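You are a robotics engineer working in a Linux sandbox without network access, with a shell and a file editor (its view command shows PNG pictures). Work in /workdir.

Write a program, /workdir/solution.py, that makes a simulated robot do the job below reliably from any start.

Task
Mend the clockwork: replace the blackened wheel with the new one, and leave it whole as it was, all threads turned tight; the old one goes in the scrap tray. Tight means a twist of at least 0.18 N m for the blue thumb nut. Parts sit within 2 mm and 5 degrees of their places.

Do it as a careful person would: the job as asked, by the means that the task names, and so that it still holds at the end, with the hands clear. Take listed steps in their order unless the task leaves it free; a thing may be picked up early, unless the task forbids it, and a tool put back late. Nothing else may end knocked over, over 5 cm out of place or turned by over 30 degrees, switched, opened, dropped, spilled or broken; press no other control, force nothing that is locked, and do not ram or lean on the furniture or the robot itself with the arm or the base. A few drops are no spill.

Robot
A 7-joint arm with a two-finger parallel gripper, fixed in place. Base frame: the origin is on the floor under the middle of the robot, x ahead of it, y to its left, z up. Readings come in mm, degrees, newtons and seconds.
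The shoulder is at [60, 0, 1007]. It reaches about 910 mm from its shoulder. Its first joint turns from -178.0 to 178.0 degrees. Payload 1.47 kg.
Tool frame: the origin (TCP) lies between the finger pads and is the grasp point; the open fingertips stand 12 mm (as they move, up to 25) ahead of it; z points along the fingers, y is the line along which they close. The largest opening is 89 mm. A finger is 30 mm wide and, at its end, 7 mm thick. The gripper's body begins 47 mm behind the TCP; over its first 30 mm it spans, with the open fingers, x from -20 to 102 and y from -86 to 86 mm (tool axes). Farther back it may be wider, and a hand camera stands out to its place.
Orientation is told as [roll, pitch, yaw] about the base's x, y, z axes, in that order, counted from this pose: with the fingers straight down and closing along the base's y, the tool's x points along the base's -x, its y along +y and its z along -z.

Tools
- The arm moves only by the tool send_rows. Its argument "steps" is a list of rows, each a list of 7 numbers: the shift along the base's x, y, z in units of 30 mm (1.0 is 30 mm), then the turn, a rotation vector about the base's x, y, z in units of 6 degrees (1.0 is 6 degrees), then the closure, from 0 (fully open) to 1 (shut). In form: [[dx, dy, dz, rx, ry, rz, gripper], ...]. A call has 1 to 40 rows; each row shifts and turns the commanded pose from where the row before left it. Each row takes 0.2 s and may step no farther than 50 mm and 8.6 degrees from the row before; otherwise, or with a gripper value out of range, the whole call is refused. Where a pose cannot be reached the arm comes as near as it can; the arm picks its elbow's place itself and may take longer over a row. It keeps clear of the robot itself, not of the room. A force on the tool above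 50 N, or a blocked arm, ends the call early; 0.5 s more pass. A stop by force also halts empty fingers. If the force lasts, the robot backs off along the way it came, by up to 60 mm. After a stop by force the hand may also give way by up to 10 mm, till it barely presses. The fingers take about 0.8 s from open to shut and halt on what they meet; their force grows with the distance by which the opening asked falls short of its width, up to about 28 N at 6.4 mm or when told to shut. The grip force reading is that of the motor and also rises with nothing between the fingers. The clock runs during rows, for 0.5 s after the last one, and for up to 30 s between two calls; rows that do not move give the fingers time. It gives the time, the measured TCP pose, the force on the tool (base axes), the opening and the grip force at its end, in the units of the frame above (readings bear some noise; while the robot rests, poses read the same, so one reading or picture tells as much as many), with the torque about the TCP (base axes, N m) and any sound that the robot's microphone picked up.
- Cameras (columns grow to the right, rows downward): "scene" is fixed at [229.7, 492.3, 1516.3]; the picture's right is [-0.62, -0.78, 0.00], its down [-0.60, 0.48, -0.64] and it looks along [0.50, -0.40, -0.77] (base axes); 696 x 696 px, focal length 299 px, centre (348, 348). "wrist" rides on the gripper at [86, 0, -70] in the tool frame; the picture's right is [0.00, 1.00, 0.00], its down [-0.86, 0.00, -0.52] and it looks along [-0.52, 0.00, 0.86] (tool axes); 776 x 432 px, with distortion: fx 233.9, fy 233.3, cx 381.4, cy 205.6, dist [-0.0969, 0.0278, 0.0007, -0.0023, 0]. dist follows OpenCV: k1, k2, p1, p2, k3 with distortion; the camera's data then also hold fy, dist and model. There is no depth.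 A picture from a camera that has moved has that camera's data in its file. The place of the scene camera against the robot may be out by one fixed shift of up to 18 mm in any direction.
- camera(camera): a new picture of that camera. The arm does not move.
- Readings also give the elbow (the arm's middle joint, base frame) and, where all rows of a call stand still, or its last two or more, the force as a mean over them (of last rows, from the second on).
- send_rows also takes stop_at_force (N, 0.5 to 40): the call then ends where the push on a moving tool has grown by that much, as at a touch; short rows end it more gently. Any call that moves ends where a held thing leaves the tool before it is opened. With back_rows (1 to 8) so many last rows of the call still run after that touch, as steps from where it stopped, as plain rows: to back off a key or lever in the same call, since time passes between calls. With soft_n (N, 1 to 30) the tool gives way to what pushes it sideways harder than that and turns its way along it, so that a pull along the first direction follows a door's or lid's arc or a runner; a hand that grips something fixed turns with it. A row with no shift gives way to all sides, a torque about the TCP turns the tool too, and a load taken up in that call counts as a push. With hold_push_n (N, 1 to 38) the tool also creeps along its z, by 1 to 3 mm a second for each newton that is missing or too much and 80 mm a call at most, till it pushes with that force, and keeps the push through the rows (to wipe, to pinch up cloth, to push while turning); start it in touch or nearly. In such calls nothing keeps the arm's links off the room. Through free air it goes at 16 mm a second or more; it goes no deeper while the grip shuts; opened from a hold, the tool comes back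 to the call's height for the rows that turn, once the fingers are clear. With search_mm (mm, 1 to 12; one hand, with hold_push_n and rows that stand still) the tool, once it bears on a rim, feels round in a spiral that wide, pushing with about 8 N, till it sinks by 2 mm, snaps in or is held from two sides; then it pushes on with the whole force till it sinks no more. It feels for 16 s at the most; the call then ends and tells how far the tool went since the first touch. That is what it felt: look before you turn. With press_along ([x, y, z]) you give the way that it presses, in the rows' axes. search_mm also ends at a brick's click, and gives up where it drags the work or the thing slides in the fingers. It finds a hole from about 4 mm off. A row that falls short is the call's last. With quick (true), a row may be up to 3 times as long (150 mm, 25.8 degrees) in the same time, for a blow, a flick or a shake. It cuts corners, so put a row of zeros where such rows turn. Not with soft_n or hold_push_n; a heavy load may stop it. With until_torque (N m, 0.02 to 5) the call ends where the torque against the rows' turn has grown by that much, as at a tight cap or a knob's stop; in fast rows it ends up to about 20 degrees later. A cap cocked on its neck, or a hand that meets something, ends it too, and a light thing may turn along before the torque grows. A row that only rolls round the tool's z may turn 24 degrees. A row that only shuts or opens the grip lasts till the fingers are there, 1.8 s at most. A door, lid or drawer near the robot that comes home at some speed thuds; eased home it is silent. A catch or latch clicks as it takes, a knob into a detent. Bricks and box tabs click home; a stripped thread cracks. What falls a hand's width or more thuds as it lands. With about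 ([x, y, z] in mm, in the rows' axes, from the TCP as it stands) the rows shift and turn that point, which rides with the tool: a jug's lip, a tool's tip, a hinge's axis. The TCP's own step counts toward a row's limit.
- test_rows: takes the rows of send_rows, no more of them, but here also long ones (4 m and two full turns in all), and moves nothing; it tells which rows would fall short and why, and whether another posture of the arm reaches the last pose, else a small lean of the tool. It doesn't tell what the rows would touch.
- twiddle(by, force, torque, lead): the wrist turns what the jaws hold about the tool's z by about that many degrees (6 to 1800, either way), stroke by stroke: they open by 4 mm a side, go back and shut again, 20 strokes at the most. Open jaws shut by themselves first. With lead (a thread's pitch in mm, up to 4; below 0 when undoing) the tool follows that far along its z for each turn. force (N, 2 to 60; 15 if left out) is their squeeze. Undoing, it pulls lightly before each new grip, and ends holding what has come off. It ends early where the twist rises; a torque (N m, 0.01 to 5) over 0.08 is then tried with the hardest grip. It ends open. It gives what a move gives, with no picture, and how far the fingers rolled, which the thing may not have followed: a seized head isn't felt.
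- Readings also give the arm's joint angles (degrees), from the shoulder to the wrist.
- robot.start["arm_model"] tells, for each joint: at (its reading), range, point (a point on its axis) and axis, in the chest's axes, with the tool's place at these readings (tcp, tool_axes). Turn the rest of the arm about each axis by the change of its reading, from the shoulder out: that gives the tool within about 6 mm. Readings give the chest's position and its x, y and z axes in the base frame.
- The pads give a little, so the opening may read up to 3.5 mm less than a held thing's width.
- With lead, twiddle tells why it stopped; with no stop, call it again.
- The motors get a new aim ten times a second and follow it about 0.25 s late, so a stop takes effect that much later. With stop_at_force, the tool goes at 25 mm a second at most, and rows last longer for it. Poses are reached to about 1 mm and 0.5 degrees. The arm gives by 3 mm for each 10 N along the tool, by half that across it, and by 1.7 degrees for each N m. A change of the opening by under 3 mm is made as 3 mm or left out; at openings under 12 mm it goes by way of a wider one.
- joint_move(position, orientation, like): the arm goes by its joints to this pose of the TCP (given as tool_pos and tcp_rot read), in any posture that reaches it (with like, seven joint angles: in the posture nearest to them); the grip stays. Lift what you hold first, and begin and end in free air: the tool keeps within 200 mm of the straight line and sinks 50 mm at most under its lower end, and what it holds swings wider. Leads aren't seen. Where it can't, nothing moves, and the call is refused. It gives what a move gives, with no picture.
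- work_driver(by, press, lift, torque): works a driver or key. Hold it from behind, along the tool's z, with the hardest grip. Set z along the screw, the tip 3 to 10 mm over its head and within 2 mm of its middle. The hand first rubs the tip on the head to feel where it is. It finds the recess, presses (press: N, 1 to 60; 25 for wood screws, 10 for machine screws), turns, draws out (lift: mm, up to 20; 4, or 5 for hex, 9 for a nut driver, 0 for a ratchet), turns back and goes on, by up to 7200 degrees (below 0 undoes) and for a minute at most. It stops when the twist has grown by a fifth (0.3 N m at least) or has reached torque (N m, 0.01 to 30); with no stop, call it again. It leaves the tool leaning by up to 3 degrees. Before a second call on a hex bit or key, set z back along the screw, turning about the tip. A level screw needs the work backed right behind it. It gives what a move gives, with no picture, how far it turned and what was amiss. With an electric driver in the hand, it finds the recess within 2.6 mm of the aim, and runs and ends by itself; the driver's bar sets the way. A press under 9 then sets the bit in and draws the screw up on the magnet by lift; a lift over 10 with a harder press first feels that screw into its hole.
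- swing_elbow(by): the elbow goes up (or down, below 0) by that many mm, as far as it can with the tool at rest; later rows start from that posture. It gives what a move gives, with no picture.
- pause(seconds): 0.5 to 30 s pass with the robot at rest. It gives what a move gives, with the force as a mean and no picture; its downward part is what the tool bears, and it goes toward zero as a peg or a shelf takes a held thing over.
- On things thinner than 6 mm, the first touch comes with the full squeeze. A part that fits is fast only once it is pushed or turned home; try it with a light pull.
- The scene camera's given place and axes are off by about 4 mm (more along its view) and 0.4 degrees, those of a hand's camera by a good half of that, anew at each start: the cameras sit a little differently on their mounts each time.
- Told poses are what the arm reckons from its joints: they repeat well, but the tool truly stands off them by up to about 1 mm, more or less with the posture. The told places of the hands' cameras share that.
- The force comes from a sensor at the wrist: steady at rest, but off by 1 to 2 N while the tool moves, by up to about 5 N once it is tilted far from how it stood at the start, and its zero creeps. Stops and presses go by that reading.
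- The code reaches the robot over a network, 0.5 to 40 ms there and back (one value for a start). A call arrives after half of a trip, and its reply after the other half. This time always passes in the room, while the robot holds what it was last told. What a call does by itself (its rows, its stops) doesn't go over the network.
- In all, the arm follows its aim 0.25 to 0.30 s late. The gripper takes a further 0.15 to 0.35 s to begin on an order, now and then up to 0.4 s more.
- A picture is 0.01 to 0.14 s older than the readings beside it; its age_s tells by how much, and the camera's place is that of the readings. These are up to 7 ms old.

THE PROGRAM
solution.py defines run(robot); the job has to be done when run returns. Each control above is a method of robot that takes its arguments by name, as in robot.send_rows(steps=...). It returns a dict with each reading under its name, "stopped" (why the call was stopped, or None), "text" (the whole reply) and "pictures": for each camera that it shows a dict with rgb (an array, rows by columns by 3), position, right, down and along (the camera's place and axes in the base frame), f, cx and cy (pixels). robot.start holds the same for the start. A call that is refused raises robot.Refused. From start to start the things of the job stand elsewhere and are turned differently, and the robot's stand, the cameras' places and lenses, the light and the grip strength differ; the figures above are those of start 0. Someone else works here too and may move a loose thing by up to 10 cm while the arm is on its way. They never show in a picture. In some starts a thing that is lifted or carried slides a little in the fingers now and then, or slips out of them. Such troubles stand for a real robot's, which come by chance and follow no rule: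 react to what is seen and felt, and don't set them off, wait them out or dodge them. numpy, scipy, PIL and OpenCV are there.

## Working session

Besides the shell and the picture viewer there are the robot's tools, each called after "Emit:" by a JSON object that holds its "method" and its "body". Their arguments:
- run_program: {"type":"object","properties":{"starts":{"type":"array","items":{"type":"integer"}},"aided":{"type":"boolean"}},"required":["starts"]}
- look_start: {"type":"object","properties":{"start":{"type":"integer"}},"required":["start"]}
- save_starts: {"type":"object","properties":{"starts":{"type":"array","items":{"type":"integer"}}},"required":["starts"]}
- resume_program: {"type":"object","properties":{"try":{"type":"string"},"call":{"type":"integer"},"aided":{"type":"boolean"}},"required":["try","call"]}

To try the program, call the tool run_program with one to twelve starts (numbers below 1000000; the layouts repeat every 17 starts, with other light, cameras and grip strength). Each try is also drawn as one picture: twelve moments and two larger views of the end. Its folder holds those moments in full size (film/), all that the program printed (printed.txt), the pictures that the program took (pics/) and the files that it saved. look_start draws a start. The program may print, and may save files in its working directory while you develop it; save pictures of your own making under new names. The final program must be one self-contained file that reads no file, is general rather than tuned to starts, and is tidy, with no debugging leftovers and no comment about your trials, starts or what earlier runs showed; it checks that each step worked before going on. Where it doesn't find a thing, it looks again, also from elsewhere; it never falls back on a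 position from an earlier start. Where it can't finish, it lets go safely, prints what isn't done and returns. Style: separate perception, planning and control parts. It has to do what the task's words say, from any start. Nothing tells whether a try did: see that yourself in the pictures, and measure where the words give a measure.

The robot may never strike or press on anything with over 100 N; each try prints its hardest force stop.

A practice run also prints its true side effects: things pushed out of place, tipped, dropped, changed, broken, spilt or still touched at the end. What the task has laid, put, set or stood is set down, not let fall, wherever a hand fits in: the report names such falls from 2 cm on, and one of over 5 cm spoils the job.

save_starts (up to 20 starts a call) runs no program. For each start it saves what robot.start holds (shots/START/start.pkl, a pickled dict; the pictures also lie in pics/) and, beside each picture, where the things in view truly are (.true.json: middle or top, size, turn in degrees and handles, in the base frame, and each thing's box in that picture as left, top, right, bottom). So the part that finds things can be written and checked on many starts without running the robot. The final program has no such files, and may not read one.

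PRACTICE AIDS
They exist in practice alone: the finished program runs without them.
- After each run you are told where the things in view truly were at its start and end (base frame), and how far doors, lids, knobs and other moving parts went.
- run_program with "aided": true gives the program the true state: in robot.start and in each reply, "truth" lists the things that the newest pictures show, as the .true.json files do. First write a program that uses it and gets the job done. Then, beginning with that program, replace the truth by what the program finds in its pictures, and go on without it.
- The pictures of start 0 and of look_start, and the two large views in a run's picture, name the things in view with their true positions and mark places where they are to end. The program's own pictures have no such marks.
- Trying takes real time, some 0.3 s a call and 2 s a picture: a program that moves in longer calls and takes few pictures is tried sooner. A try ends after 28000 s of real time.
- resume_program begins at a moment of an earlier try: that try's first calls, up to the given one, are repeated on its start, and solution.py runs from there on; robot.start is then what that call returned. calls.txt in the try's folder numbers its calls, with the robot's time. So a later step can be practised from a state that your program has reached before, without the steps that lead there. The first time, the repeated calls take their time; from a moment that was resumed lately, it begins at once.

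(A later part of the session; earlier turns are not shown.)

```bash
cd /workdir; cat dev/src/d_vision.py dev/src/e_search.py
```

```text
# ======================================================================================
# Perception
# ======================================================================================

class View:
    """A wrist picture, with the camera's data and the hand's state when it was taken.

    `mount` is the correction to the camera's told place: a shift and a turn in its own axes.
    The array is shared by all views, so that a calibration serves the older ones too.
    """

    def __init__(self, picture, tool, opening, mount):
        self.rgb, self.tool, self.mount = picture["rgb"], tool, mount
        self.hand = hand_shape(opening)
        axes = np.stack([picture[key] for key in ("right", "down", "along")], 1)
        self.told = pose_of(picture["position"], Rotation.from_matrix(axes).as_matrix())
        self.focal = np.array([picture["f"], picture.get("fy", picture["f"])])
        self.middle = np.array([picture["cx"], picture["cy"]])
        self.distortion = [float(k) for k in picture.get("dist", [0] * 5)]
        self.fields, self.explained = {}, np.zeros(self.rgb.shape[:2], np.uint8)

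    def without(self, things):
        """A copy that is blind to the outlines of known things, so that these pass for nothing else."""
        blind = copy(self)
        blind.fields, blind.explained = {}, self.explained.copy()
        placed = [(thing.solids, thing.pose) for thing in things]
        for solids, pose in placed:
            _, pixels, normals = self.edges(solids, pose, placed, OUTLINE)
            along = 2 * normals[:, ::-1] * [1, -1]
            cv2.polylines(blind.explained, list(np.int32(np.round(np.stack([pixels - along, pixels + along], 1)))),
                          False, 1, 3)
        return blind

    def camera(self, extra=np.zeros(6)):
        mount = self.mount + extra
        return self.told @ pose_of(mount[:3], turn(mount[3:]))

    @property
    def eye(self):
        return self.camera()[:3, 3]

    def pixels(self, points, extra=np.zeros(6)):
        """Where points of the base frame appear; those behind the camera land far outside."""
        back = inverse(self.camera(extra)).astype(points.dtype)
        x, y, depth = np.moveaxis(apply(back, points), -1, 0)
        x, y = x / np.maximum(depth, 1), y / np.maximum(depth, 1)
        square = np.minimum(x * x + y * y, 6)
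        k1, k2, p1, p2, k3 = self.distortion
        scale = 1 + square * (k1 + square * (k2 + square * k3))
        bent = np.stack([x * scale + 2 * p1 * x * y + p2 * (square + 2 * x * x),
                         y * scale + 2 * p2 * x * y + p1 * (square + 2 * y * y)], -1)
        return np.where(depth[..., None] > 1, bent * self.focal + self.middle, -1e3).astype(np.float32)

    def sees(self, points):
        """Which points are in the picture and not behind the hand."""
        pixels, back = self.pixels(points), inverse(self.tool)
        inside = np.all((pixels > 4) & (pixels < np.array(self.rgb.shape[1::-1]) - 5), axis=1)
        return inside & ~hidden(self.hand, apply(back, points), apply(back, self.eye))

    def covered(self, clouds):
        """The pixels on or next to convex bodies, each given by its corners."""
        mask = np.zeros(self.rgb.shape[:2], np.uint8)
        for pixels in map(self.pixels, clouds):
            if pixels.min() > -999:
                cv2.fillConvexPoly(mask, cv2.convexHull(pixels.astype(np.int32)), 1)
        return cv2.dilate(mask, np.ones((5, 5), np.uint8)) > 0

    @cached_property
    def clear(self):
        """The pixels that the hand leaves free."""
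        before_camera = [np.maximum(box.corners(), [-np.inf, -np.inf, -62]) for box in self.hand]
        return np.uint8(~self.covered([apply(self.tool, corners) for corners in before_camera]))

    def gradients(self, blur):
        image = cv2.GaussianBlur(self.rgb.astype(np.float32), (0, 0), blur)
        return [cv2.Sobel(image, cv2.CV_32F, *order, scale=1 / 8) for order in ((1, 0), (0, 1))]

    @cached_property
    def slopes(self):
        """The three colours' gradients along the columns and along the rows."""
        return self.gradients(0.7)

    def grain(self, spread):
        """The direction of edges as a doubled angle, its length near 1 on any clear edge."""
        if spread not in self.fields:
            across, down = self.gradients(1.0)
            xx, yy, xy = (np.sum(a * b, 2) for a, b in ((across, across), (down, down), (across, down)))
            light = cv2.GaussianBlur(self.rgb.max(2).astype(np.float32), (0, 0), 3)
            floor = (1.5 + light / 50) ** 2
            field = np.dstack([xx - yy, 2 * xy]) / (xx + yy + floor)[..., None]
            self.fields[spread] = cv2.GaussianBlur(field * (self.clear > self.explained)[..., None], (0, 0), spread)
        return self.fields[spread]

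    def edges(self, solids, pose, others=(), detail=ALL, whole=False):
        """The visible edge points of a thing, their pixels and their normals in the picture.

        `others` are (solids, pose) that may hide it; `whole` keeps what this view is blind to.
        """
        points, tangents = outline(solids, pose, self.eye, detail)
        keep = np.full(len(points), True)
        if not whole and len(points):
            keep = self.sees(points) & (sample(self.explained, self.pixels(points)[None])[0] == 0)
        for other_solids, other_pose in others:
            back = inverse(other_pose)
            keep &= ~hidden(other_solids, apply(back, points), apply(back, self.eye))
        points, tangents = points[keep], tangents[keep]
        pixels = self.pixels(points)
        along = self.pixels(points + tangents) - pixels
        along /= np.linalg.norm(along, axis=1, keepdims=True) + 1e-9
        return points, pixels, np.stack([-along[:, 1], along[:, 0]], 1)


def sample(image, pixels):
    """Image values at pixels that are given as rows x columns x 2."""
    return cv2.remap(image, np.ascontiguousarray(pixels, np.float32), None, cv2.INTER_LINEAR)


def edge_offsets(view, pixels, normals, reach):
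    """How far along its normal the best edge lies from each pixel, and how clear that edge is."""
    steps = np.arange(-reach - 0.5, reach + 0.75, 0.5)
    line = pixels[:, None] + steps[None, :, None] * normals[:, None]
    along = normals[:, None, ::-1] * [1, -1]
    across, down = view.slopes
    slope = sum(sample(across, line + side * along) * normals[:, None, :1]
                + sample(down, line + side * along) * normals[:, None, 1:]
                for side in (-2, -1, 0, 1, 2)) / 5
    strength = np.linalg.norm(slope, axis=2)
    before, here, after = strength[:, :-2], strength[:, 1:-1], strength[:, 2:]
    merit = np.where((here >= before) & (here > after), here, 0) * np.exp(-(steps[1:-1] / reach) ** 2)
    best = np.arange(len(pixels)), merit.argmax(1)
    bend = np.minimum(before[best] - 2 * here[best] + after[best], -1e-6)
    offsets = steps[1:-1][best[1]] + 0.25 * np.clip((before[best] - after[best]) / bend, -1, 1)
    return offsets, (merit[best] > 0) * here[best] ** 2 / (here[best] ** 2 + 16)


def nudged(pose, change):
    """A pose shifted and turned along its own axes."""
    return pose @ pose_of(change[:3], turn(change[3:]))


def fit(solids, pose, views, freedom, reaches, frame=None, others=(), detail=ALL, mount_freedom=(0,) * 6):
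    """Moves a thing's pose until its edges lie on those of the pictures.

    `freedom` is the spread allowed along and about the axes of `frame`, by default the thing's own;
    0 holds it fast. With `mount_freedom` the camera's mount is corrected as well.
    """
    spread = np.concatenate([freedom, mount_freedom])
    free = np.flatnonzero(spread)
    frame = pose if frame is None else frame
    within, change = inverse(frame) @ pose, np.zeros(6)
    for reach in reaches:
        slopes, misses, weights = [], [], []
        for view in views:
            points, pixels, normals = view.edges(solids, pose, others, detail)
            if len(points) < 5:
                continue
            local = apply(inverse(nudged(frame, change)), points)
            moves = [view.pixels(apply(nudged(frame, change + step[:6]), local), step[6:]) - pixels
                     for step in 0.2 * np.eye(12)[free]]
            offsets, clarity = edge_offsets(view, pixels, normals, reach)
            slopes.append(np.stack([np.sum(move * normals, 1) / 0.2 for move in moves], 1))
            misses.append(offsets)
            weights.append(clarity)
        if not slopes:
            break
        slopes, misses, weights = (np.concatenate(part) for part in (slopes, misses, weights))
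        so_far = np.concatenate([change, views[0].mount])[free]
        stiffness, step = np.diag(spread[free] ** -2.0), np.zeros(len(free))
        for _ in range(6):
            trust = weights / (1 + ((misses - slopes @ step) / (0.3 * reach)) ** 2) ** 2
            step = np.linalg.solve(slopes.T @ (trust[:, None] * slopes) + stiffness,
                                   slopes.T @ (trust * misses) - stiffness @ so_far)
        update = np.zeros(12)
        update[free] = step
        change += update[:6]
        views[0].mount += update[6:]
        pose = nudged(frame, change) @ within
    return pose


def ballot(normals):
    """Normals as doubled angles, weighted so that no one direction of edge carries the vote."""
    doubled = np.stack([normals[:, 0] ** 2 - normals[:, 1] ** 2, 2 * normals[:, 0] * normals[:, 1]], 1)
    crowding = np.mean(np.exp(3 * (doubled @ doubled.T - 1)), 1)
    weights = 1 / np.maximum(crowding, 0.15)
    return doubled * (weights / max(weights.mean(), 2))[:, None]


def match(solids, pose, views, others=(), blur=0.6, unseen=0.0):
    """How well the pictures bear out a pose: near 0 for chance, near 1 if all edges are there.

    `unseen` is the share of the edges that are out of sight which counts as missing.
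    """
    votes = [np.zeros(10)]
    for view in views:
        points, pixels, normals = view.edges(solids, pose, others)
        if unseen:
            votes.append(np.zeros(int(unseen * (len(outline(solids, pose, view.eye)[0]) - len(points)))))
        if len(points):
            votes.append(np.sum(sample(view.grain(blur), pixels[None])[0] * ballot(normals), 1))
    return float(np.concatenate(votes).mean())


def resting_poses(thing):
    """The ways in which a thing may lie on the bench over the base's origin, in one list for each of its rests."""
    groups = []
    for rest in thing.rests:
        tilted = pose_of(rotation=turn((rest, 0, 0)))
        period = 360 if 0 < rest < 180 and not thing.is_long else thing.period * (thing.period > 90)
        groups.append([flat_pose(*-thing.middle(turned)[:2], BENCH - thing.underside(turned) * (rest > 0)) @ turned
                       for yaw in np.arange(0, max(period, 1), 6 if thing.radius > 40 else 20)
                       for turned in [flat_pose(0, 0, 0, yaw) @ tilted]])
    return groups


def any_poses(part):
    """The attitudes that a fall may give a part, in lists of like ones, with its middle at the base's origin."""
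    if part.is_long:
        groups = [list(product(heading(part.pose[:, 0]) + np.arange(-28, 29, 4), range(-24, 25, 6), [roll]))
                  for roll in (0, 45, 90, 135)]
    else:
        groups = [[(yaw, 0, tilt) for tilt in tilts
                   for yaw in np.linspace(0, 360, int(17 * np.sin(np.radians(tilt))) + 1, endpoint=False)]
                  for tilts in ((0, 20), (40, 60), (80, 100), (120, 140), (160, 180))]
    return [[pose_of(BENCH * UP, turned) @ pose_of(-part.middle(np.eye(4)))
             for turned in Rotation.from_euler("ZYX", group, degrees=True).as_matrix()] for group in groups]


def scan(thing, groups, views, centre, radius, levels, step, count):
    """The best few placings of each group of poses, round a centre and at some levels, by their sketched edges.

    Tile by tile, each picture's edges are spread over a block of cells in space, where all poses look them up.
    """
    tiles, cell = int(np.ceil(radius / (16 * step))), step / 2
    ticks = np.arange(-np.ceil(radius / tiles / step), radius / tiles / step) * step
    shifts = np.array(list(product(ticks, ticks, levels)))
    corners = np.concatenate([thing.corners(pose) for group in groups for pose in group])
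    low, high = corners.min(0) + shifts.min(0) - step, corners.max(0) + shifts.max(0) + 2 * step
    block = np.stack(np.meshgrid(*map(np.arange, low, high, [cell] * 3), indexing="ij"), -1)
    strides = np.array(block.strides[:3]) // block.strides[2]
    starts, found = np.round(shifts / cell).astype(int) @ strides, [[] for _ in groups]
    for offset in product((np.arange(tiles) - (tiles - 1) / 2) * 2 * radius / tiles, repeat=2):
        middle = np.array([*(centre[:2] + offset), 0])
        places, fields = shifts + middle + corners.mean(0), []
        for view in views:
            if np.any(seen := view.sees(places)):
                spread = max(0.6, round(0.8 * step * view.focal[0] / np.linalg.norm(places.mean(0) - view.eye)) / 2)
                thin = view.grain(spread) - view.grain(3 * spread + 2)
                field = sample(thin, view.pixels(np.float32(block + middle).reshape(len(block), -1, 3)))
                fields.append((view, seen, field.view(np.complex64).ravel()))
        cover = sum(seen for _, seen, _ in fields) + 0.3
        for group, peaks in zip(groups, found):
            for pose in group if fields else ():
                scores = np.zeros(len(shifts))
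                for view, seen, field in fields:
                    points, _, normals = view.edges(thing.solids, shifted(pose, middle + np.mean(levels) * UP),
                                                    detail=OUTLINE, whole=True)
                    pick = np.linspace(0, len(points) - 1, min(len(points), 60)).astype(int)
                    cells = np.round((points[pick] - middle - np.mean(levels) * UP - low) / cell).astype(int) @ strides
                    votes = field.take(starts[seen, None] + cells).view(np.float32)
                    scores[seen] += votes @ np.float32(ballot(normals[pick])).ravel() / len(pick)
                scores /= cover
                peaks += [(scores[i], shifted(pose, middle + shifts[i])) for i in np.argpartition(-scores, 30)[:30]]
    return [pose for peaks in found for pose in distinct(thing, peaks, 2.5 * step, count)]


def distinct(thing, findings, gap, count):
    """The poses of the best few findings that differ well in place or in tilt."""
    chosen = []
    for score, pose in sorted(findings, key=lambda finding: -finding[0]):
        if len(chosen) == count or score <= 0:
            break
        if all(np.linalg.norm(thing.middle(pose) - thing.middle(other)) > gap or pose[:3, 2] @ other[:3, 2] < 0.8
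               for other in chosen):
            chosen.append(pose)
    return chosen


def refine(thing, pose, views, freedom, axes=None, others=()):
    """Fits a thing from a rough pose and gives the score and the pose.

    `freedom` is the spread along x, y and z and about x and y, in the thing's own axes or in `axes`.
    """
    is_wheel, frame = 0 < thing.period < 90, pose_of(thing.middle(pose), pose[:3, :3] if axes is None else axes)
    pose = fit(thing.solids, pose, views, [*freedom, 5], (5, 4, 3), frame, others, OUTLINE if is_wheel else ALL)
    if is_wheel:
        pose = max((nudged(pose, [0, 0, 0, 0, 0, angle]) for angle in range(0, thing.period, 6)),
                   key=lambda spun: match(thing.solids, spun, views, others, blur=1.5))
    pose = fit(thing.solids, pose, views, [*freedom, 5], (3, 2, 2), frame, others)
    return match(thing.solids, pose, views, others), pose


def best_of(findings):
    """The (score, pose) with the highest score."""
    return max(findings, key=lambda finding: finding[0], default=(0.0, None))


def colour_at(view, points):
    """The median colour of a picture at those of the points that it shows, or None."""
    points = points[view.sees(points)]
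    if len(points) < 5:
        return None
    return np.median(sample(view.rgb, view.pixels(points)[None])[0], 0)


def off_colour(thing, pose, views):
    """How many of a thing's painted patches show their tint in none of the views; glare is not judged."""
    count = 0
    for points, tint in thing.paints:
        shown = [points[~hidden(thing.solids, points, apply(inverse(pose), view.eye))] for view in views]
        colours = [colour_at(view, apply(pose, patch)) for view, patch in zip(views, shown)]
        shares = [colour[1:] / max(colour[0], 1) for colour in colours if colour is not None and colour.max() < 235]
        low, high = np.transpose(tint)
        count += bool(shares) and not any(np.all((low <= share) & (share <= high)) for share in shares)
    return count


def slid_and_rolled(bar, pose, views):
    """The best of the poses that show a bar with much the same outline."""
    frame = pose_of(bar.middle(pose), pose[:3, :3])
    pose = fit(bar.solids, pose, views, [0, 4, 4, 15, 4, 4], (5, 4, 3, 3), frame, detail=OUTLINE)
    frame = pose_of(bar.middle(pose), pose[:3, :3])
    poses = (nudged(frame, [slide, 0, 0, roll, 0, 0]) @ inverse(frame) @ pose
             for slide in range(-24, 25, 3) for roll in (-15, 0, 15))
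    pose = max(poses, key=lambda pose: match(bar.solids, pose, views, blur=1.5, unseen=0.2))
    return pose if tilt_of(pose) < 90 else nudged(pose, [0, 0, bar.height, 180, 0, 0])


def at_rest(thing, pose):
    """The pose nearest to a given one in which a thing would lie on the bench."""
    rest = min(thing.rests, key=lambda rest: abs(rest - tilt_of(pose)))
    aside = heading(pose[2, :2] * [not thing.is_long, 1])
    upward = np.sin(np.radians(rest)) * direction(aside) + np.cos(np.radians(rest)) * UP
    turned = pose_of(rotation=pose[:3, :3] @ Rotation.align_vectors(pose[2, :3], upward)[0].as_matrix())
    turned = shifted(turned, thing.middle(pose) - thing.middle(turned))
    return shifted(turned, (BENCH - (thing.underside(turned) if rest else turned[2, 3])) * UP)


def buried(thing, pose, others):
    """The share of a thing's core that would be inside others."""
    corners = thing.corners(pose)
    core = np.linspace(corners, thing.middle(pose), 5)[1:-1].reshape(-1, 3)
    return sum(hidden(solids, *[apply(inverse(at), core)] * 2).mean() for solids, at in others)


def search(thing, views, centre, radius, known=(), aloft=False, count=6):
    """The scores and poses at which a loose thing may lie round a centre, the likeliest first.

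    With `aloft` it may also have fallen on other things near the centre, in any attitude. A pose scores a
    little less if it is off colour or not at rest on the bench, and far less if it is sunk in anything or floats.
    """
    views, others = [view.without(known) for view in views], [(other.solids, other.pose) for other in known]
    is_part, grid = isinstance(thing, Part), Grid(centre, radius + 200, 4.0)
    supports = grid.grown(grid.draw([(other, other.pose) for other in known]), 12)
    step, levels = (4 if thing.is_long else 3, (0, 9)) if is_part else (7, (0,))
    roughs, found = scan(thing, resting_poses(thing), views, centre, radius, levels, step, count), []
    if aloft:
        roughs += scan(thing, any_poses(thing), views, centre, 60, np.arange(12, 84, step), step, count)

    def weigh(pose, doubt):
        doubt += 0.07 * off_colour(thing, pose, views) + buried(thing, pose, others)
        found.append((match(thing.solids, pose, views, others, unseen=0.2) - doubt, pose))

    for rough in roughs:
        if thing.is_long:
            rough = slid_and_rolled(thing, rough, views)
        if thing.underside(rough) < BENCH + 6:
            weigh(refine(thing, at_rest(thing, rough), views, [step + 1, step + 1, 0, 0, 0], np.eye(3))[1], 0)
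        if is_part:
            _, pose = refine(thing, rough, views, [4, 4, 4, 12, 3] if thing.is_long else [4, 4, 4, 8, 8])
            raised = thing.underside(pose) - BENCH
            floats = raised - grid.read(supports, thing.corners(pose)).max()
            weigh(pose, 0.06 + max(-raised - 1.5, 0) / 8 + max(floats - 14, 0) / 40)
    return sorted(found, key=lambda finding: -finding[0])


def calibrate(pose, views):
    """Fits the whole clockwork together with the camera's mount."""
    solids = clockwork(True).solids
    pose = fit(solids, pose, views, [8, 8, 0, 0, 0, 4], (9, 7, 5, 4, 3, 2, 2, 2), mount_freedom=[2.5] * 3 + [0.3] * 3)
    return match(solids, pose, views), pose


def track_clock(scene, views):
    """Fits the clockwork near the place where it was last seen."""
    clock, others = scene.clock, scene.screens(scene.clock)
    flat = flat_pose(*clock.pose[:2, 3], BENCH, heading(clock.pose[:, 0]))
    pose = fit(clock.solids, flat, views, [3, 3, 0.7, 0, 0, 2], (6, 4, 3, 2, 2), others=others)
    return match(clock.solids, pose, views, others), pose


def on_its_pin(scene, part, views):
    """Fits a part that is on its pin or stud, at any height."""
    others = [(thing.solids, thing.pose) for thing in scene.things(part, scene.tray)
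              if thing is scene.clock or thing.mounted]
    return best_of(refine(part, shifted(scene.seat_of(part), rise * UP), views, [0.15, 0.15, 3, 0, 0], others=others)
                   for rise in np.arange(0, 15, 3.5))


def levelled(pose):
    """A nearly upright pose made quite upright, and put on the bench if it is nearly there."""
    if tilt_of(pose) > 4:
        return pose
    return flat_pose(*pose[:2, 3], BENCH if abs(pose[2, 3] - BENCH) < 2.5 else pose[2, 3], heading(pose[:, 0]))


def confirm(scene, thing, view):
    """Fits a loose thing near the place where it was last seen."""
    if not isinstance(thing, Part):
        freedom = [7, 7, 0, 0, 0]
    elif tilt_of(thing.pose) < 0.1:
        freedom = [3, 3, 0, 0, 0]
    else:
        freedom = [1.5, 1.5, 1.5, 1, 1]
    return refine(thing, thing.pose, [view], freedom, others=scene.screens(thing))


def in_hand(part, view):
    """Fits a held part, which may have slid down between the pads.

    A shift towards the camera would look just like a slide, so none is allowed for.
    """
    axes = Rotation.align_vectors([part.pose[:3, 2], view.tool[:3, 1]], [UP, (0, 1, 0)], [np.inf, 1])[0].as_matrix()

    def attempt(slide):
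        _, pose = refine(part, nudged(part.pose, [0, 0, -slide, 0, 0, 0]), [view], [0, 1.5, 3, 0, 0], axes)
        pose = fit(part.solids, pose, [view], [0, 1.5, 3, 0, 0, 3 * (part.period > 0)], (2, 2, 1.5),
                   pose_of(part.middle(pose), axes), detail=SHARP)
        return match(part.solids, pose, [view]), pose

    score, pose = best_of(attempt(slide) for slide in (0, 3.5, 7))
    slid = (part.pose - pose)[:3, 3] @ pose[:3, 2]
    return score, pose if abs(slid) > 2 else shifted(pose, slid * pose[:3, 2])


def hsv(rgb):
    return cv2.cvtColor(np.float32(rgb), cv2.COLOR_RGB2HSV)


def keep_large(mask, area):
    """The connected patches of a mask that have at least so many cells."""
    _, labels, stats, _ = cv2.connectedComponentsWithStats(mask.astype(np.uint8), connectivity=4)
    return (stats[:, cv2.CC_STAT_AREA] >= area)[labels] & (labels > 0)


class Grid:
    """Square cells that lie on the bench round a centre."""

    def __init__(self, centre, half, cell):
        self.corner, self.cell, ticks = np.subtract(centre[:2], half), cell, np.arange(0, 2 * half, cell)
        self.points = np.dstack([*np.meshgrid(*(self.corner[:, None] + ticks)), np.full((len(ticks),) * 2, BENCH)])

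    def disc(self, radius):
        size = 2 * int(round(radius / self.cell)) + 1
        return cv2.getStructuringElement(cv2.MORPH_ELLIPSE, (size, size))

    def grown(self, grid, radius):
        return cv2.dilate(np.float32(grid), self.disc(radius)).astype(grid.dtype)

    def cells(self, points):
        """The columns and rows under points of the base frame."""
        cells = np.round((np.asarray(points)[..., :2] - self.corner) / self.cell).astype(np.int32)
        return np.clip(cells, 0, len(self.points) - 1)

    def read(self, grid, points):
        cells = self.cells(points)
        return grid[cells[..., 1], cells[..., 0]]

    def draw(self, placed):
        """A height grid of things at given poses."""
        heights = np.zeros(self.points.shape[:2], np.float32)
        clouds = [apply(pose, solid.corners()) for thing, pose in placed for solid in thing.solids]
        for cloud in sorted(clouds, key=lambda cloud: cloud[:, 2].max()):
            cv2.fillConvexPoly(heights, cv2.convexHull(self.cells(cloud)), float(cloud[:, 2].max() - BENCH))
        return heights

    def clash(self, heights, tool, opening):
        """How deep the hand would be in the obstacles of a height grid."""
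        points = apply(tool, hand_points(round(opening)))
        return np.maximum(self.read(heights, points) + BENCH - points[:, 2], 0).sum() / 20


class BenchMap(Grid):
    """A top view of the bench.

    `inland` is each cell's distance behind the front edge. `fixed` is the height that the hand has to
    allow for what is neither bare wood nor a thing of the job: wide patches may be tall, the rest is low.
    """

    CLUTTER, TALL = 45.0, 230.0

    def __init__(self, views, scene):
        super().__init__((0, 0), 1100, 4.0)
        ring = circle(*apply(scene.clock.pose, [0, 30, 0]), 150)[0]
        colours = [colour for view in views if (colour := colour_at(view, ring)) is not None]
        wood = hsv([[np.median(colours, 0)]])[0, 0]
        votes, voters, glares, screens = np.sum([self.vote(view, wood, scene) for view in views], 0)
        bare = keep_large((votes > 0) & (votes >= 0.5 * voters), 1500)
        self.inland = self.behind_front_edge(bare)
        footprints = self.draw([(thing, thing.pose) for thing in scene.things()]) > 0
        known = self.grown(footprints, 16) | self.grown((voters == 0) & (screens > 0), 24)
        taken = keep_large(~bare & ~known, 10) & (self.inland > 8)
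        doubtful = taken & ~((voters == 0) & (glares > 0))
        tall = self.grown(cv2.morphologyEx(doubtful.astype(np.uint8), cv2.MORPH_OPEN, self.disc(44)), 20)
        self.fixed = np.maximum(taken * self.CLUTTER, (tall & taken) * self.TALL).astype(np.float32)

    def vote(self, view, wood, scene):
        """The cells that a view shows as bare wood, can judge, loses in glare and has behind known things."""
        hue, saturation, value = cv2.split(hsv(cv2.GaussianBlur(view.rgb, (0, 0), 1.0)))
        slope = np.sqrt(sum(np.sum(part ** 2, 2) for part in view.gradients(1.0)))
        even = slope < 3 + value / 45
        like_wood = even & (np.abs(wrapped(hue - wood[0])) < 10) & (saturation > 0.7 * wood[1])
        glare = even & ~like_wood & (value > wood[2])
        screen = view.covered(apply(thing.pose, solid.corners()) for thing in scene.things() for solid in thing.solids)
        pixels = view.pixels(self.points)
        steep = np.linalg.norm((self.points - view.eye)[..., :2], axis=2) < 1.7 * (view.eye[2] - BENCH)
        judged, dazzled, screened = (steep & (sample(view.clear & mask, pixels) > 0)
                                     for mask in (~glare & ~screen, glare, screen))
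        shown = (judged & (sample(like_wood.astype(np.uint8), pixels) > 0)).astype(np.uint8)
        return keep_large(cv2.morphologyEx(shown, cv2.MORPH_OPEN, self.disc(8)), 500), judged, dazzled, screened

    def behind_front_edge(self, bare):
        """The front edge is the line, facing the robot, that most of the bare wood's border lies on."""
        places = self.points[bare]
        normals = [direction(angle) for angle in np.arange(-90, 90, 0.5)]
        normal = max(normals, key=lambda normal: np.sum(places @ normal < np.percentile(places @ normal, 0.3) + 10))
        return self.points @ normal - np.percentile(places @ normal, 0.3)
```

```bash
cd /workdir; cat dev/src/f_plan.py dev/src/g_control.py
```

```text
# ======================================================================================
# Planning
# ======================================================================================

SHOULDER = np.array([60.0, 0.0, 1007.0])
UPPER_ARM, FOREARM, WRIST_OFFSET, WRIST_BEHIND_TCP = 297.0, 351.0, 70.0, 247.0
REACH = 712.0
STROKE = 144.0
SAFE_HEIGHT = BENCH + CLOCK_TOP + 12
LOOK_HEIGHT = BENCH + 125
SWEEPS = ((8, 28, 48), (-4, 18, 38), (-52, -32, -12), (58, 78, 98))
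LEANS = range(-56, 29, 4)


def tool_pose(position, yaw, lean=0.0):
    """The fingers point down; a lean above 0 lowers the camera's side of the hand."""
    return pose_of(position, turn(yaw * UP) @ turn((0, -lean, 0)) @ FINGERS_DOWN)


def bearing(position):
    return heading(position - SHOULDER)


def attitude(tool):
    """A tool pose's lean, and its yaw counted so that the last joint's dead zone is never crossed."""
    yaw, ahead = heading(tool[:, 1]) - 90, bearing(tool[:3, 3])
    lean = np.degrees(np.arctan2(tool[:3, 2] @ direction(yaw), -tool[2, 2]))
    return ahead - (ahead - yaw - 4) % 360 - 4, lean


def overreach(tool):
    """By how much a pose lies beyond the arm's easy reach."""
    return max(0.0, np.linalg.norm(apply(tool, [0, 0, -WRIST_BEHIND_TCP]) - SHOULDER) - REACH)


def within_reach(tool):
    """The pose, drawn towards the robot as far as the reach asks."""
    while overreach(tool) > 0:
        tool = shifted(tool, -5 * direction(bearing(tool[:3, 3])))
    return tool


def wrist_strain(tool):
    """How near the fingers come to pointing along the forearm, past which the wrist would flip over."""
    wrist = apply(tool, [0, 0, -WRIST_BEHIND_TCP]) - SHOULDER
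    span = np.linalg.norm(wrist) - WRIST_OFFSET
    bend = np.arccos(np.clip((span ** 2 + FOREARM ** 2 - UPPER_ARM ** 2) / (2 * span * FOREARM), -1, 1))
    dip = bend - np.arcsin(wrist[2] / np.linalg.norm(wrist))
    under_forearm = -np.sin(dip) * direction(heading(wrist)) - np.cos(dip) * UP
    return max(0.0, 0.25 - tool[:3, 2] @ under_forearm)


def awkwardness(tool):
    """A cost that keeps the camera on the robot's left and the wrist off its limits."""
    behind = bearing(tool[:3, 3]) - attitude(tool)[0]
    return (0.02 * abs(behind - 70) + 0.1 * max(0, behind - 165) + 1000 * (not 8 <= behind <= 340)
            + 3 * np.linalg.norm(tool[:2, 2]) + 300 * wrist_strain(tool))


def path(start, goal, step, turn_step=7.5):
    """Poses along a straight line, the hand turning evenly on the way."""
    first, last = (np.array([*pose[:3, 3], *attitude(pose)]) for pose in (start, goal))
    span = last - first
    count = int(np.ceil(max(np.linalg.norm(span[:3]) / step, np.linalg.norm(span[3:]) / turn_step, 1)))
    return [tool_pose(state[:3], *state[3:]) for state in np.linspace(first, last, count + 1)[1:]]


def stroke_yaws(position):
    """The yaws between which the wrist turns a nut, clockwise end first."""
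    return bearing(position) - 15 - STROKE, bearing(position) - 15


def views_round(centre, yaw):
    """Tool poses that show a spot from the front and from both sides."""
    back, side = direction(yaw), direction(yaw + 90)
    return [within_reach(tool_pose([*(centre + offset)[:2], LOOK_HEIGHT], yaw))
            for offset in (70 * back - 90 * side, -20 * back, 70 * back + 90 * side)]


def calibration_views(clock):
    """Tool poses over the clockwork that differ widely in yaw."""
    over = [*clock.pose[:2, 3], LOOK_HEIGHT]
    return [within_reach(tool_pose(over, bearing(over) - behind)) for behind in (150, 85, 20)]


def survey_views(bearings):
    """High tool poses, with the camera looking steeply down on the bench."""
    return [tool_pose([*(SHOULDER + 540 * direction(angle))[:2], BENCH + 290], angle - 180, -15) for angle in bearings]


def surveyed_area(bearings):
    """The centre and the radius of what a survey shows well."""
    return SHOULDER + 560 * direction(np.mean(bearings)), 400


def grasp(part, pose, yaw, lean=0.0):
    """The tool pose that takes a part by its neck or, if it is overturned, by the middle of its rim.

    Where the fingers come aslant, a corner of the pads goes to the foot of the line that they hold.
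    """
    if part.overturned:
        foot, axis, length = apply(pose, (part.solids[0].low + part.solids[0].high) / 2 * UP), UP, 11
        foot[2] = max(foot[2] - 12, part.underside(pose) + 1.5, BENCH + 1.5)
    else:
        foot, axis, length = apply(pose, part.neck * UP), pose[:3, 2], part.height - part.neck
    tool = tool_pose((0, 0, 0), yaw, lean)
    slant = axis @ tool[:3, 0]
    from_corner = min(PAD_HALF_WIDTH, 0.35 * length / max(abs(slant), 1e-6))
    on_tips = [-np.sign(slant) * (PAD_HALF_WIDTH - from_corner), 0, fingertips(part.width)]
    return shifted(tool, foot + from_corner * abs(slant) * axis - apply(tool, on_tips))


def poised(part, tool):
    """The pose from which a grasp is begun, with the fingertips a little over the part."""
    lowest = apply(tool, hand_points(round(part.opening)))[:, 2].min()
    return shifted(tool, (part.corners(part.pose)[:, 2].max() + 10 - lowest) * UP)


def slant_of(held):
    """By how much a held part's axis leans from the fingers' line towards the camera."""
    return np.degrees(np.arctan2(held[0, 2], -held[2, 2]))


def righting_lean(held):
    """The lean that brings a held part as near to upright as the hand can."""
    return np.clip(-slant_of(held), LEANS[0], LEANS[-1])


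def lowest_point(part, held, tool):
    """The height of what is lowest of the hand and the part in it."""
    return min(part.underside(tool @ held), apply(tool, hand_points(round(part.width)))[:, 2].min())


def placing(part, held, position, yaw):
    """The tool pose that stands a held part up on a position."""
    tool = tool_pose((0, 0, 0), yaw, righting_lean(held))
    return shifted(tool, position - [*apply(tool, held[:3, 3])[:2], lowest_point(part, held, tool)])


def is_square(held):
    """Whether a part is held well enough to be fitted: in line with the fingers, and by its middle."""
    return tilt_of(held) > 177 and abs(held[0, 3]) < 10


def upright_hold(part):
    """The pose in the tool frame of a part that was taken squarely."""
    return inverse(grasp(part, np.eye(4), 0))


class Planner:
    """Chooses grasps, places and ways that keep the hand clear of all that the scene holds.

    `spots` are the places kept for parts, and `tried` the tool poses that have not worked so far.
    """

    def __init__(self, scene):
        self.scene, self.spots, self.tried = scene, {}, []
        self.bench = self.tall = None

    def take_map(self, bench):
        self.bench, self.tall = bench, bench.grown(bench.fixed >= bench.TALL, 8) * bench.TALL

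    def heights(self, *but):
        drawn = self.bench.draw([(thing, thing.pose) for thing in self.scene.things(*but)])
        return cv2.dilate(np.maximum(drawn, self.bench.fixed), self.bench.disc(4))

    def cost(self, tool, opening):
        return 5 * self.bench.clash(self.tall, tool, opening) + 20 * overreach(tool) + awkwardness(tool)

    def cost_at_bench(self, tool, opening, heights):
        """The cost of a pose down among the things; one that is like a failed one costs more."""
        repeats = sum(np.linalg.norm((tool - other)[:2, 3]) < 30 and np.trace(tool[:3, :3].T @ other[:3, :3]) > 2.85
                      for other in self.tried)
        return self.cost(tool, opening) + 2 * self.bench.clash(heights, tool, opening) + 15 * repeats

    def yaws(self, part, pose):
        """The yaws at which the fingers close squarely on a part."""
        if part is self.scene.bridge:
            return heading(pose[:, 0]) + np.array([0, 180])
        if 4 < tilt_of(pose) < 168:
            return heading(pose[:, 2]) + np.array([0, 180])
        return heading(pose[:, 0]) + np.arange(0, 360, 15)

    def grasps(self, part):
        """Tool poses that take a loose part, the best first: clear of things, and good for standing it up.

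        In a tight place the hand may keep to one side, and take the bridge anywhere along its length.
        The bridge is best taken so that it goes back the same way round.
        """
        is_bridge, heights, seat = part is self.scene.bridge, self.heights(part), self.scene.seat_of(part)
        as_fitted = inverse(grasp(part, seat, self.yaw_at_seat(part))) @ seat
        close = Grid(part.middle(), 260, 1.0)
        exact = cv2.dilate(close.draw([(thing, thing.pose) for thing in self.scene.things(part)]), close.disc(2))

        def cost(tool):
            held = inverse(tool) @ part.pose
            slant, (along, aside, _) = slant_of(held), np.abs(part.middle(held))
            unfit = 0 if part.overturned else 0.3 * abs(slant) + 0.1 * along + 25 * (not is_square(held))
            swapped = is_bridge and held[:, 0] @ as_fitted[:, 0] < 0
            return (unfit + abs(slant + righting_lean(held)) + 20 * swapped + 2 * aside
                    + 30 * close.clash(exact, tool, part.opening) + self.cost_at_bench(tool, part.opening, heights))

        places = [nudged(part.pose, [x, 0, 0, 0, 0, 0]) for x in (range(-80, 81, 16) if is_bridge else [0])]
        tools = sorted((grasp(part, *way) for way in product(places, self.yaws(part, part.pose), LEANS)), key=cost)
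        return sorted((nudged(tool, [0, y, 0, 0, 0, 0]) for tool in tools[:60] for y in (-3, 0, 3)), key=cost)

    def regrasp(self, part, tool, before):
        """A grasp that was planned for an earlier pose of a part, moved along with the part."""
        swing = heading(part.pose[:, 0]) - heading(before[:, 0]) if part is self.scene.bridge else 0.0
        return pose_of(part.middle(), turn(swing * UP)) @ shifted(tool, -part.middle(before))

    def yaw_at_seat(self, part):
        """The yaw for working at a part's seat: along the row of pins, or as near to that as may be."""
        seat = self.scene.seat_of(part)
        if part in self.scene.nuts:
            return stroke_yaws(seat[:3, 3])[1]
        along = heading(seat[:, 0])
        return min(self.yaws(part, seat), key=lambda yaw: self.cost(grasp(part, seat, yaw), part.opening)
                   + 0.05 * abs(wrapped(yaw - along, 180)))

    def look_round(self, centre, wanted=70):
        """Three tool poses that show a spot from different sides, if may be with the wanted turn of the wrist."""
        options = {behind: views_round(centre, bearing(centre) - behind) for behind in range(30, 170, 20)}
        return options[min(options, key=lambda behind: 0.1 * abs(behind - wanted)
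                           + sum(self.cost(tool, FULLY_OPEN) for tool in options[behind]))]

    def routes(self, start, goal, opening):
        """Ways to a goal, the best first: straight, or turning before, after, upright or nearer the robot."""
        turned_first = tool_pose(start[:3, 3], *attitude(goal))
        turned_last = tool_pose(goal[:3, 3], *attitude(start))
        upright = [within_reach(tool_pose(pose[:3, 3], attitude(pose)[0])) for pose in (start, goal)]
        inward = [shifted(pose, -120 * direction(bearing(pose[:3, 3]))) for pose in upright]

        def cost(stops):
            poses = [pose for a, b in zip([start] + stops, stops) for pose in path(a, b, 25, 15)]
            worst = max(5 * self.bench.clash(self.tall, pose, opening) + 300 * wrist_strain(pose) for pose in poses)
            return worst + len(stops) + 1000 * any(awkwardness(pose) > 500 for pose in stops[:-1])

        return sorted(([*stops, goal] for stops in ([], [turned_first], [turned_last], upright, inward)), key=cost)

    def set_downs(self, part, held, spot, heights):
        """The costs and the tool poses for setting a held part down on a spot, the best first.

        An overturned part may need a second turn, so there has to be room for taking it again.
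        """
        def cost(tool):
            yaw, lean = attitude(tool)
            again = [(yaw + 180, lean), (yaw, LEANS[0] + LEANS[-1] - lean)] if part.overturned else []
            retakes = [self.cost_at_bench(grasp(part, tool @ held, *way), part.opening, heights) for way in again]
            return self.cost_at_bench(tool, part.opening, heights) + min(retakes, default=0)

        tools = [placing(part, held, spot[:3, 3], yaw) for yaw in self.yaws(part, spot)]
        return sorted(((cost(tool), tool) for tool in tools), key=lambda item: item[0])

    def reserve(self, part, held):
        """Picks, keeps and gives a bare spot for a part: roomy, well in from the edge, near the clockwork."""
        bench, heights = self.bench, self.heights(part)
        heights = np.maximum(heights, bench.draw([item for item in self.spots.items() if item[0] is not part]))
        free = (heights == 0) & (bench.inland > 10)
        room = cv2.distanceTransform(free.astype(np.uint8), cv2.DIST_L2, 5) * bench.cell
        places = bench.points[::2, ::2][room[::2, ::2] > 24]
        radius = np.linalg.norm((places - SHOULDER)[:, :2], axis=1)
        places = places[(radius > 330) & (radius < 690)]
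        options = []
        for yaw in range(0, 180, 10) if part is self.scene.bridge else [0]:
            length, need = (76, 22) if part is self.scene.bridge else (0, max(part.radius + 9, 27))
            spine = places[:, None] + np.linspace(-length, length, 9)[:, None] * direction(yaw)
            spare, inland = bench.read(room, spine).min(1) - need, bench.read(bench.inland, spine).min(1)
            cost = (np.linalg.norm(places - self.scene.clock.pose[:3, 3], axis=1) / 12 + 8 * np.maximum(-spare, 0)
                    + np.maximum(12 - spare, 0) + np.maximum(130 - inland, 0) ** 2 / 50)
            options += [(cost[index], flat_pose(*places[index], yaw)) for index in np.argsort(cost)[:300:4]]
        options = sorted(options, key=lambda item: item[0])[:80]
        holds = [held] if part.overturned else [held, upright_hold(part)]
        _, spot = min(options, key=lambda item: item[0] + 3 * np.mean(
            [self.set_downs(part, hold, item[1], heights)[0][0] for hold in holds]))
        self.spots[part] = spot
        return spot

    def block(self, spot, radius):
        """Marks a spot that turned out not to be bare."""
        near = np.linalg.norm(self.bench.points - spot[:3, 3], axis=2) < radius
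        self.bench.fixed[near] = np.maximum(self.bench.fixed[near], self.bench.CLUTTER)

    def hindrance(self, clock_pose, margin):
        """How badly reach and tall things hinder the turning of the nuts, with the clockwork at a pose."""
        total = 0.0
        for nut in self.scene.nuts:
            seat = clock_pose @ pose_of(nut.seat)
            tools = [grasp(nut, seat, yaw) for yaw in np.linspace(*stroke_yaws(seat[:3, 3]), 9)]
            total += max(self.bench.clash(self.tall, tool, nut.opening + 2 * margin) for tool in tools)
            total += overreach(shifted(tools[0], 25 * UP + margin * direction(bearing(seat[:3, 3]))))
        return total

    def working_place(self):
        """Where the clockwork should stand for the work: where it is, or the least slide away."""
        clock, bench = self.scene.clock, self.bench
        if self.hindrance(clock.pose, 0) == 0:
            return clock.pose
        mounted = [part for part in self.scene.parts if part.mounted]
        blocked = bench.grown(self.heights(clock, *mounted) > 0, 4) | (bench.inland < 0)
        plate = clock.solids[0]
        footprint = np.array(list(product(*map(np.linspace, plate.low, plate.high, (20, 15, 1)))))
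        standing = bench.read(blocked, apply(clock.pose, footprint)).sum()

        def slid(move, share=1.0):
            return shifted(nudged(clock.pose, [0, 0, 0, 0, 0, share * move[2]]), [share * move[0], share * move[1], 0])

        def effort(move):
            bumps = max(bench.read(blocked, apply(slid(move, share), footprint)).sum() for share in (0.3, 0.6, 1))
            return np.hypot(*move[:2]) + 1.5 * abs(move[2]) + 25 * max(bumps - standing, 0)

        moves = sorted((effort(move), move) for move in product(range(-96, 97, 8), range(-96, 97, 8), (-12, 0, 12)))
        best = (np.inf, None)
        for cost, move in moves:
            if cost >= best[0]:
                break
            best = min(best, (cost + 10 * self.hindrance(slid(move), 10), move))
        return slid(best[1])


# ======================================================================================
# Control
# ======================================================================================

class Setback(Exception):
    """A step did not work; it may be tried again."""


class Unfinished(Exception):
    """The job cannot be carried further."""


class Arm:
    """The robot's controls in terms of poses; it notices when a held part is gone."""

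    def __init__(self, robot):
        self.robot, self.mount = robot, np.zeros(6)
        self.closure, self.load, self.held = 0.0, None, None
        self.note(robot.start)

    def note(self, reading):
        self.opening, self.twist, stopped = reading["opening"], reading["ft_torque"][2], reading.get("stopped")
        rotation = Rotation.from_euler("xyz", reading["tcp_rot"], degrees=True).as_matrix()
        self.pose = pose_of(reading["tool_pos"], rotation @ FINGERS_DOWN)
        if self.load:
            self.load.pose = self.pose @ self.held
            if self.opening < self.load.width - 5 or "left the tool" in (stopped or ""):
                part, self.load = self.load, None
                raise Setback(f"the {part.name} slipped out of the fingers")
        return stopped

    def call(self, control, **arguments):
        """Runs a control and gives the reason if it was stopped."""
        try:
            return self.note(control(**arguments))
        except self.robot.Refused as refusal:
            raise Setback(f"a move was refused: {refusal}") from refusal

    def row(self, shift=(0, 0, 0), rotation=(0, 0, 0)):
        return [float(value) for value in (*np.divide(shift, 30), *np.divide(rotation, 6), self.closure)]

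    def rows(self, poses, share=1.0):
        turns = (Rotation.from_matrix(b[:3, :3] @ a[:3, :3].T).as_rotvec(degrees=True)
                 for a, b in zip([self.pose] + poses, poses))
        shifts = np.diff([pose[:3, 3] for pose in [self.pose] + poses], axis=0)
        return [self.row(share * shift, share * rotation) for shift, rotation in zip(shifts, turns)]

    def send(self, rows, **options):
        for first in range(0, len(rows), 40):
            stopped = self.call(self.robot.send_rows, steps=rows[first:first + 40], **options)
            if stopped:
                return stopped
        return None

    def move(self, goal):
        stopped = self.send(self.rows(path(self.pose, goal, 12 if self.load else 40)))
        if np.linalg.norm(self.pose[:3, 3] - goal[:3, 3]) > 8:
            raise Setback(f"a move fell short ({stopped or 'out of reach'})")

    def feel(self, goal, force, step=1.5):
        """Moves gently until the push has grown by a force; tells whether it did."""
        return bool(self.send(self.rows(path(self.pose, goal, step, step)), stop_at_force=force))

    def feel_for_hole(self):
        self.send([self.row()] * 10, hold_push_n=8, search_mm=3, press_along=[0, 0, -1])

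    def settle(self, goal, tolerance=0.4):
        """Takes out what a move has left of the way to a goal; tells whether the hand is near it."""
        for _ in range(5):
            miss = inverse(goal) @ self.pose
            askew = np.degrees(Rotation.from_matrix(miss[:3, :3]).magnitude())
            if max(np.hypot(*miss[:2, 3]), abs(miss[2, 3]) / 2, askew) < tolerance:
                break
            self.send(self.rows(path(self.pose, goal, 10), 0.8))
        return np.linalg.norm((self.pose - goal)[:3, 3]) < 3.5

    def roll(self, angle, rise=0.0, step=24.0, **options):
        """Turns the hand about the upright; tells whether that was stopped."""
        count = max(1, int(np.ceil(abs(angle) / step)))
        return bool(self.send([self.row(rise / count * UP, angle / count * UP)] * count, **options))

    def jump(self, goal):
        """Goes through free air by the joints, into a posture with the elbow up."""
        ahead, (yaw, _) = bearing(goal[:3, 3]), attitude(goal)
        angles = Rotation.from_matrix(goal[:3, :3] @ FINGERS_DOWN).as_euler("xyz", degrees=True)
        self.call(self.robot.joint_move, position=goal[:3, 3].tolist(), orientation=angles.tolist(),
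                  like=[float(ahead), 20, 0, 80, 0, 80, float(ahead - yaw - 180)])

    def can_reach(self, goals):
        poses = [pose for a, b in zip([self.pose] + goals, goals) for pose in path(a, b, 60, 20)]
        return "would fall short" not in self.robot.test_rows(steps=self.rows(poses)[:40])

    def open(self, width):
        self.closure, self.load = 1 - width / FULLY_OPEN, None
        if abs(self.opening - width) > 2:
            self.send([self.row()])

    def shut(self, part):
        """Shuts the fingers, and checks that they hold something as wide as the part."""
        self.closure = 1.0
        self.send([self.row()])
        if not -4 < self.opening - part.width < 2.5:
            self.open(max(part.opening, self.opening + 4))
            raise Setback(f"the fingers missed the {part.name}")

    def hold(self, part, pose):
        """From now on the part, at this pose, rides with the tool."""
        self.load, self.held, part.pose = part, inverse(self.pose) @ pose, pose

    def wait(self, seconds):
        self.call(self.robot.pause, seconds=seconds)

    def look(self):
        picture = self.robot.camera(camera="wrist")["pictures"]["wrist"]
        return View(picture, self.pose, self.opening, self.mount)


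class Pilot:
    """Takes the hand from place to place: up, across above the clockwork's height, and gently down."""

    def __init__(self, arm, planner):
        self.arm, self.planner = arm, planner

    def aloft(self, pose, *other_poses):
        """A pose raised so that the hand and its load clear the clockwork, in any of these attitudes."""
        points = hand_points(round(self.arm.opening))
        if self.arm.load:
            points = np.concatenate([points, self.arm.load.corners(self.arm.held)])
        level = SAFE_HEIGHT - min((points @ other[2, :3]).min() for other in (pose, *other_poses))
        return within_reach(shifted(pose, max(level - pose[2, 3], 0) * UP))

    def rise(self, *next_poses):
        if self.arm.closure == 1 and not self.arm.load:
            self.arm.open(self.arm.opening + 14)
        goal = self.aloft(self.arm.pose, *next_poses)
        if goal[2, 3] > self.arm.pose[2, 3] + 3 and self.arm.feel(goal, 12, 5):
            raise Setback("the hand is caught on something")

    def travel(self, goal):
        self.rise(goal)
        routes = self.planner.routes(self.arm.pose, self.aloft(goal, self.arm.pose), self.arm.opening)
        for stop in next(filter(self.arm.can_reach, routes), routes[0]):
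            self.arm.move(stop)

    def approach(self, goal):
        self.travel(goal)
        if self.arm.feel(goal, 6, 5):
            raise Setback("something is in the hand's way")

    def first_in_reach(self, tools):
        """The first of some tool poses that the arm can come down to; it counts as tried from then on."""
        for tool in tools[:40]:
            start = self.aloft(self.arm.pose, tool)
            route = self.planner.routes(start, self.aloft(tool, self.arm.pose), self.arm.opening)[0]
            if self.arm.can_reach([start, *route, tool]):
                self.planner.tried.append(tool)
                return tool
        raise Setback("the place is out of the arm's reach")

    def open(self, width):
        """Changes the opening of the empty hand, clear of everything."""
        self.rise()
        self.arm.open(width)

    def grip(self, part, tool):
        """Comes straight down round a part and shuts the fingers, which centre it between them."""
        arm = self.arm
        arm.settle(shifted(tool, (arm.pose[2, 3] - tool[2, 3]) * UP), 0.9)
        if (arm.feel(tool, 4, 4) and arm.pose[2, 3] > tool[2, 3] + 2) or not arm.settle(tool):
            raise Setback(f"the fingers did not get down to the {part.name}")
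        arm.shut(part)
        self.planner.tried.clear()
        held = shifted(inverse(tool) @ part.pose, (inverse(arm.pose) @ tool)[:3, 3])
        arm.hold(part, arm.pose @ shifted(held, part.middle(held) * [0, -1, 0]))
```

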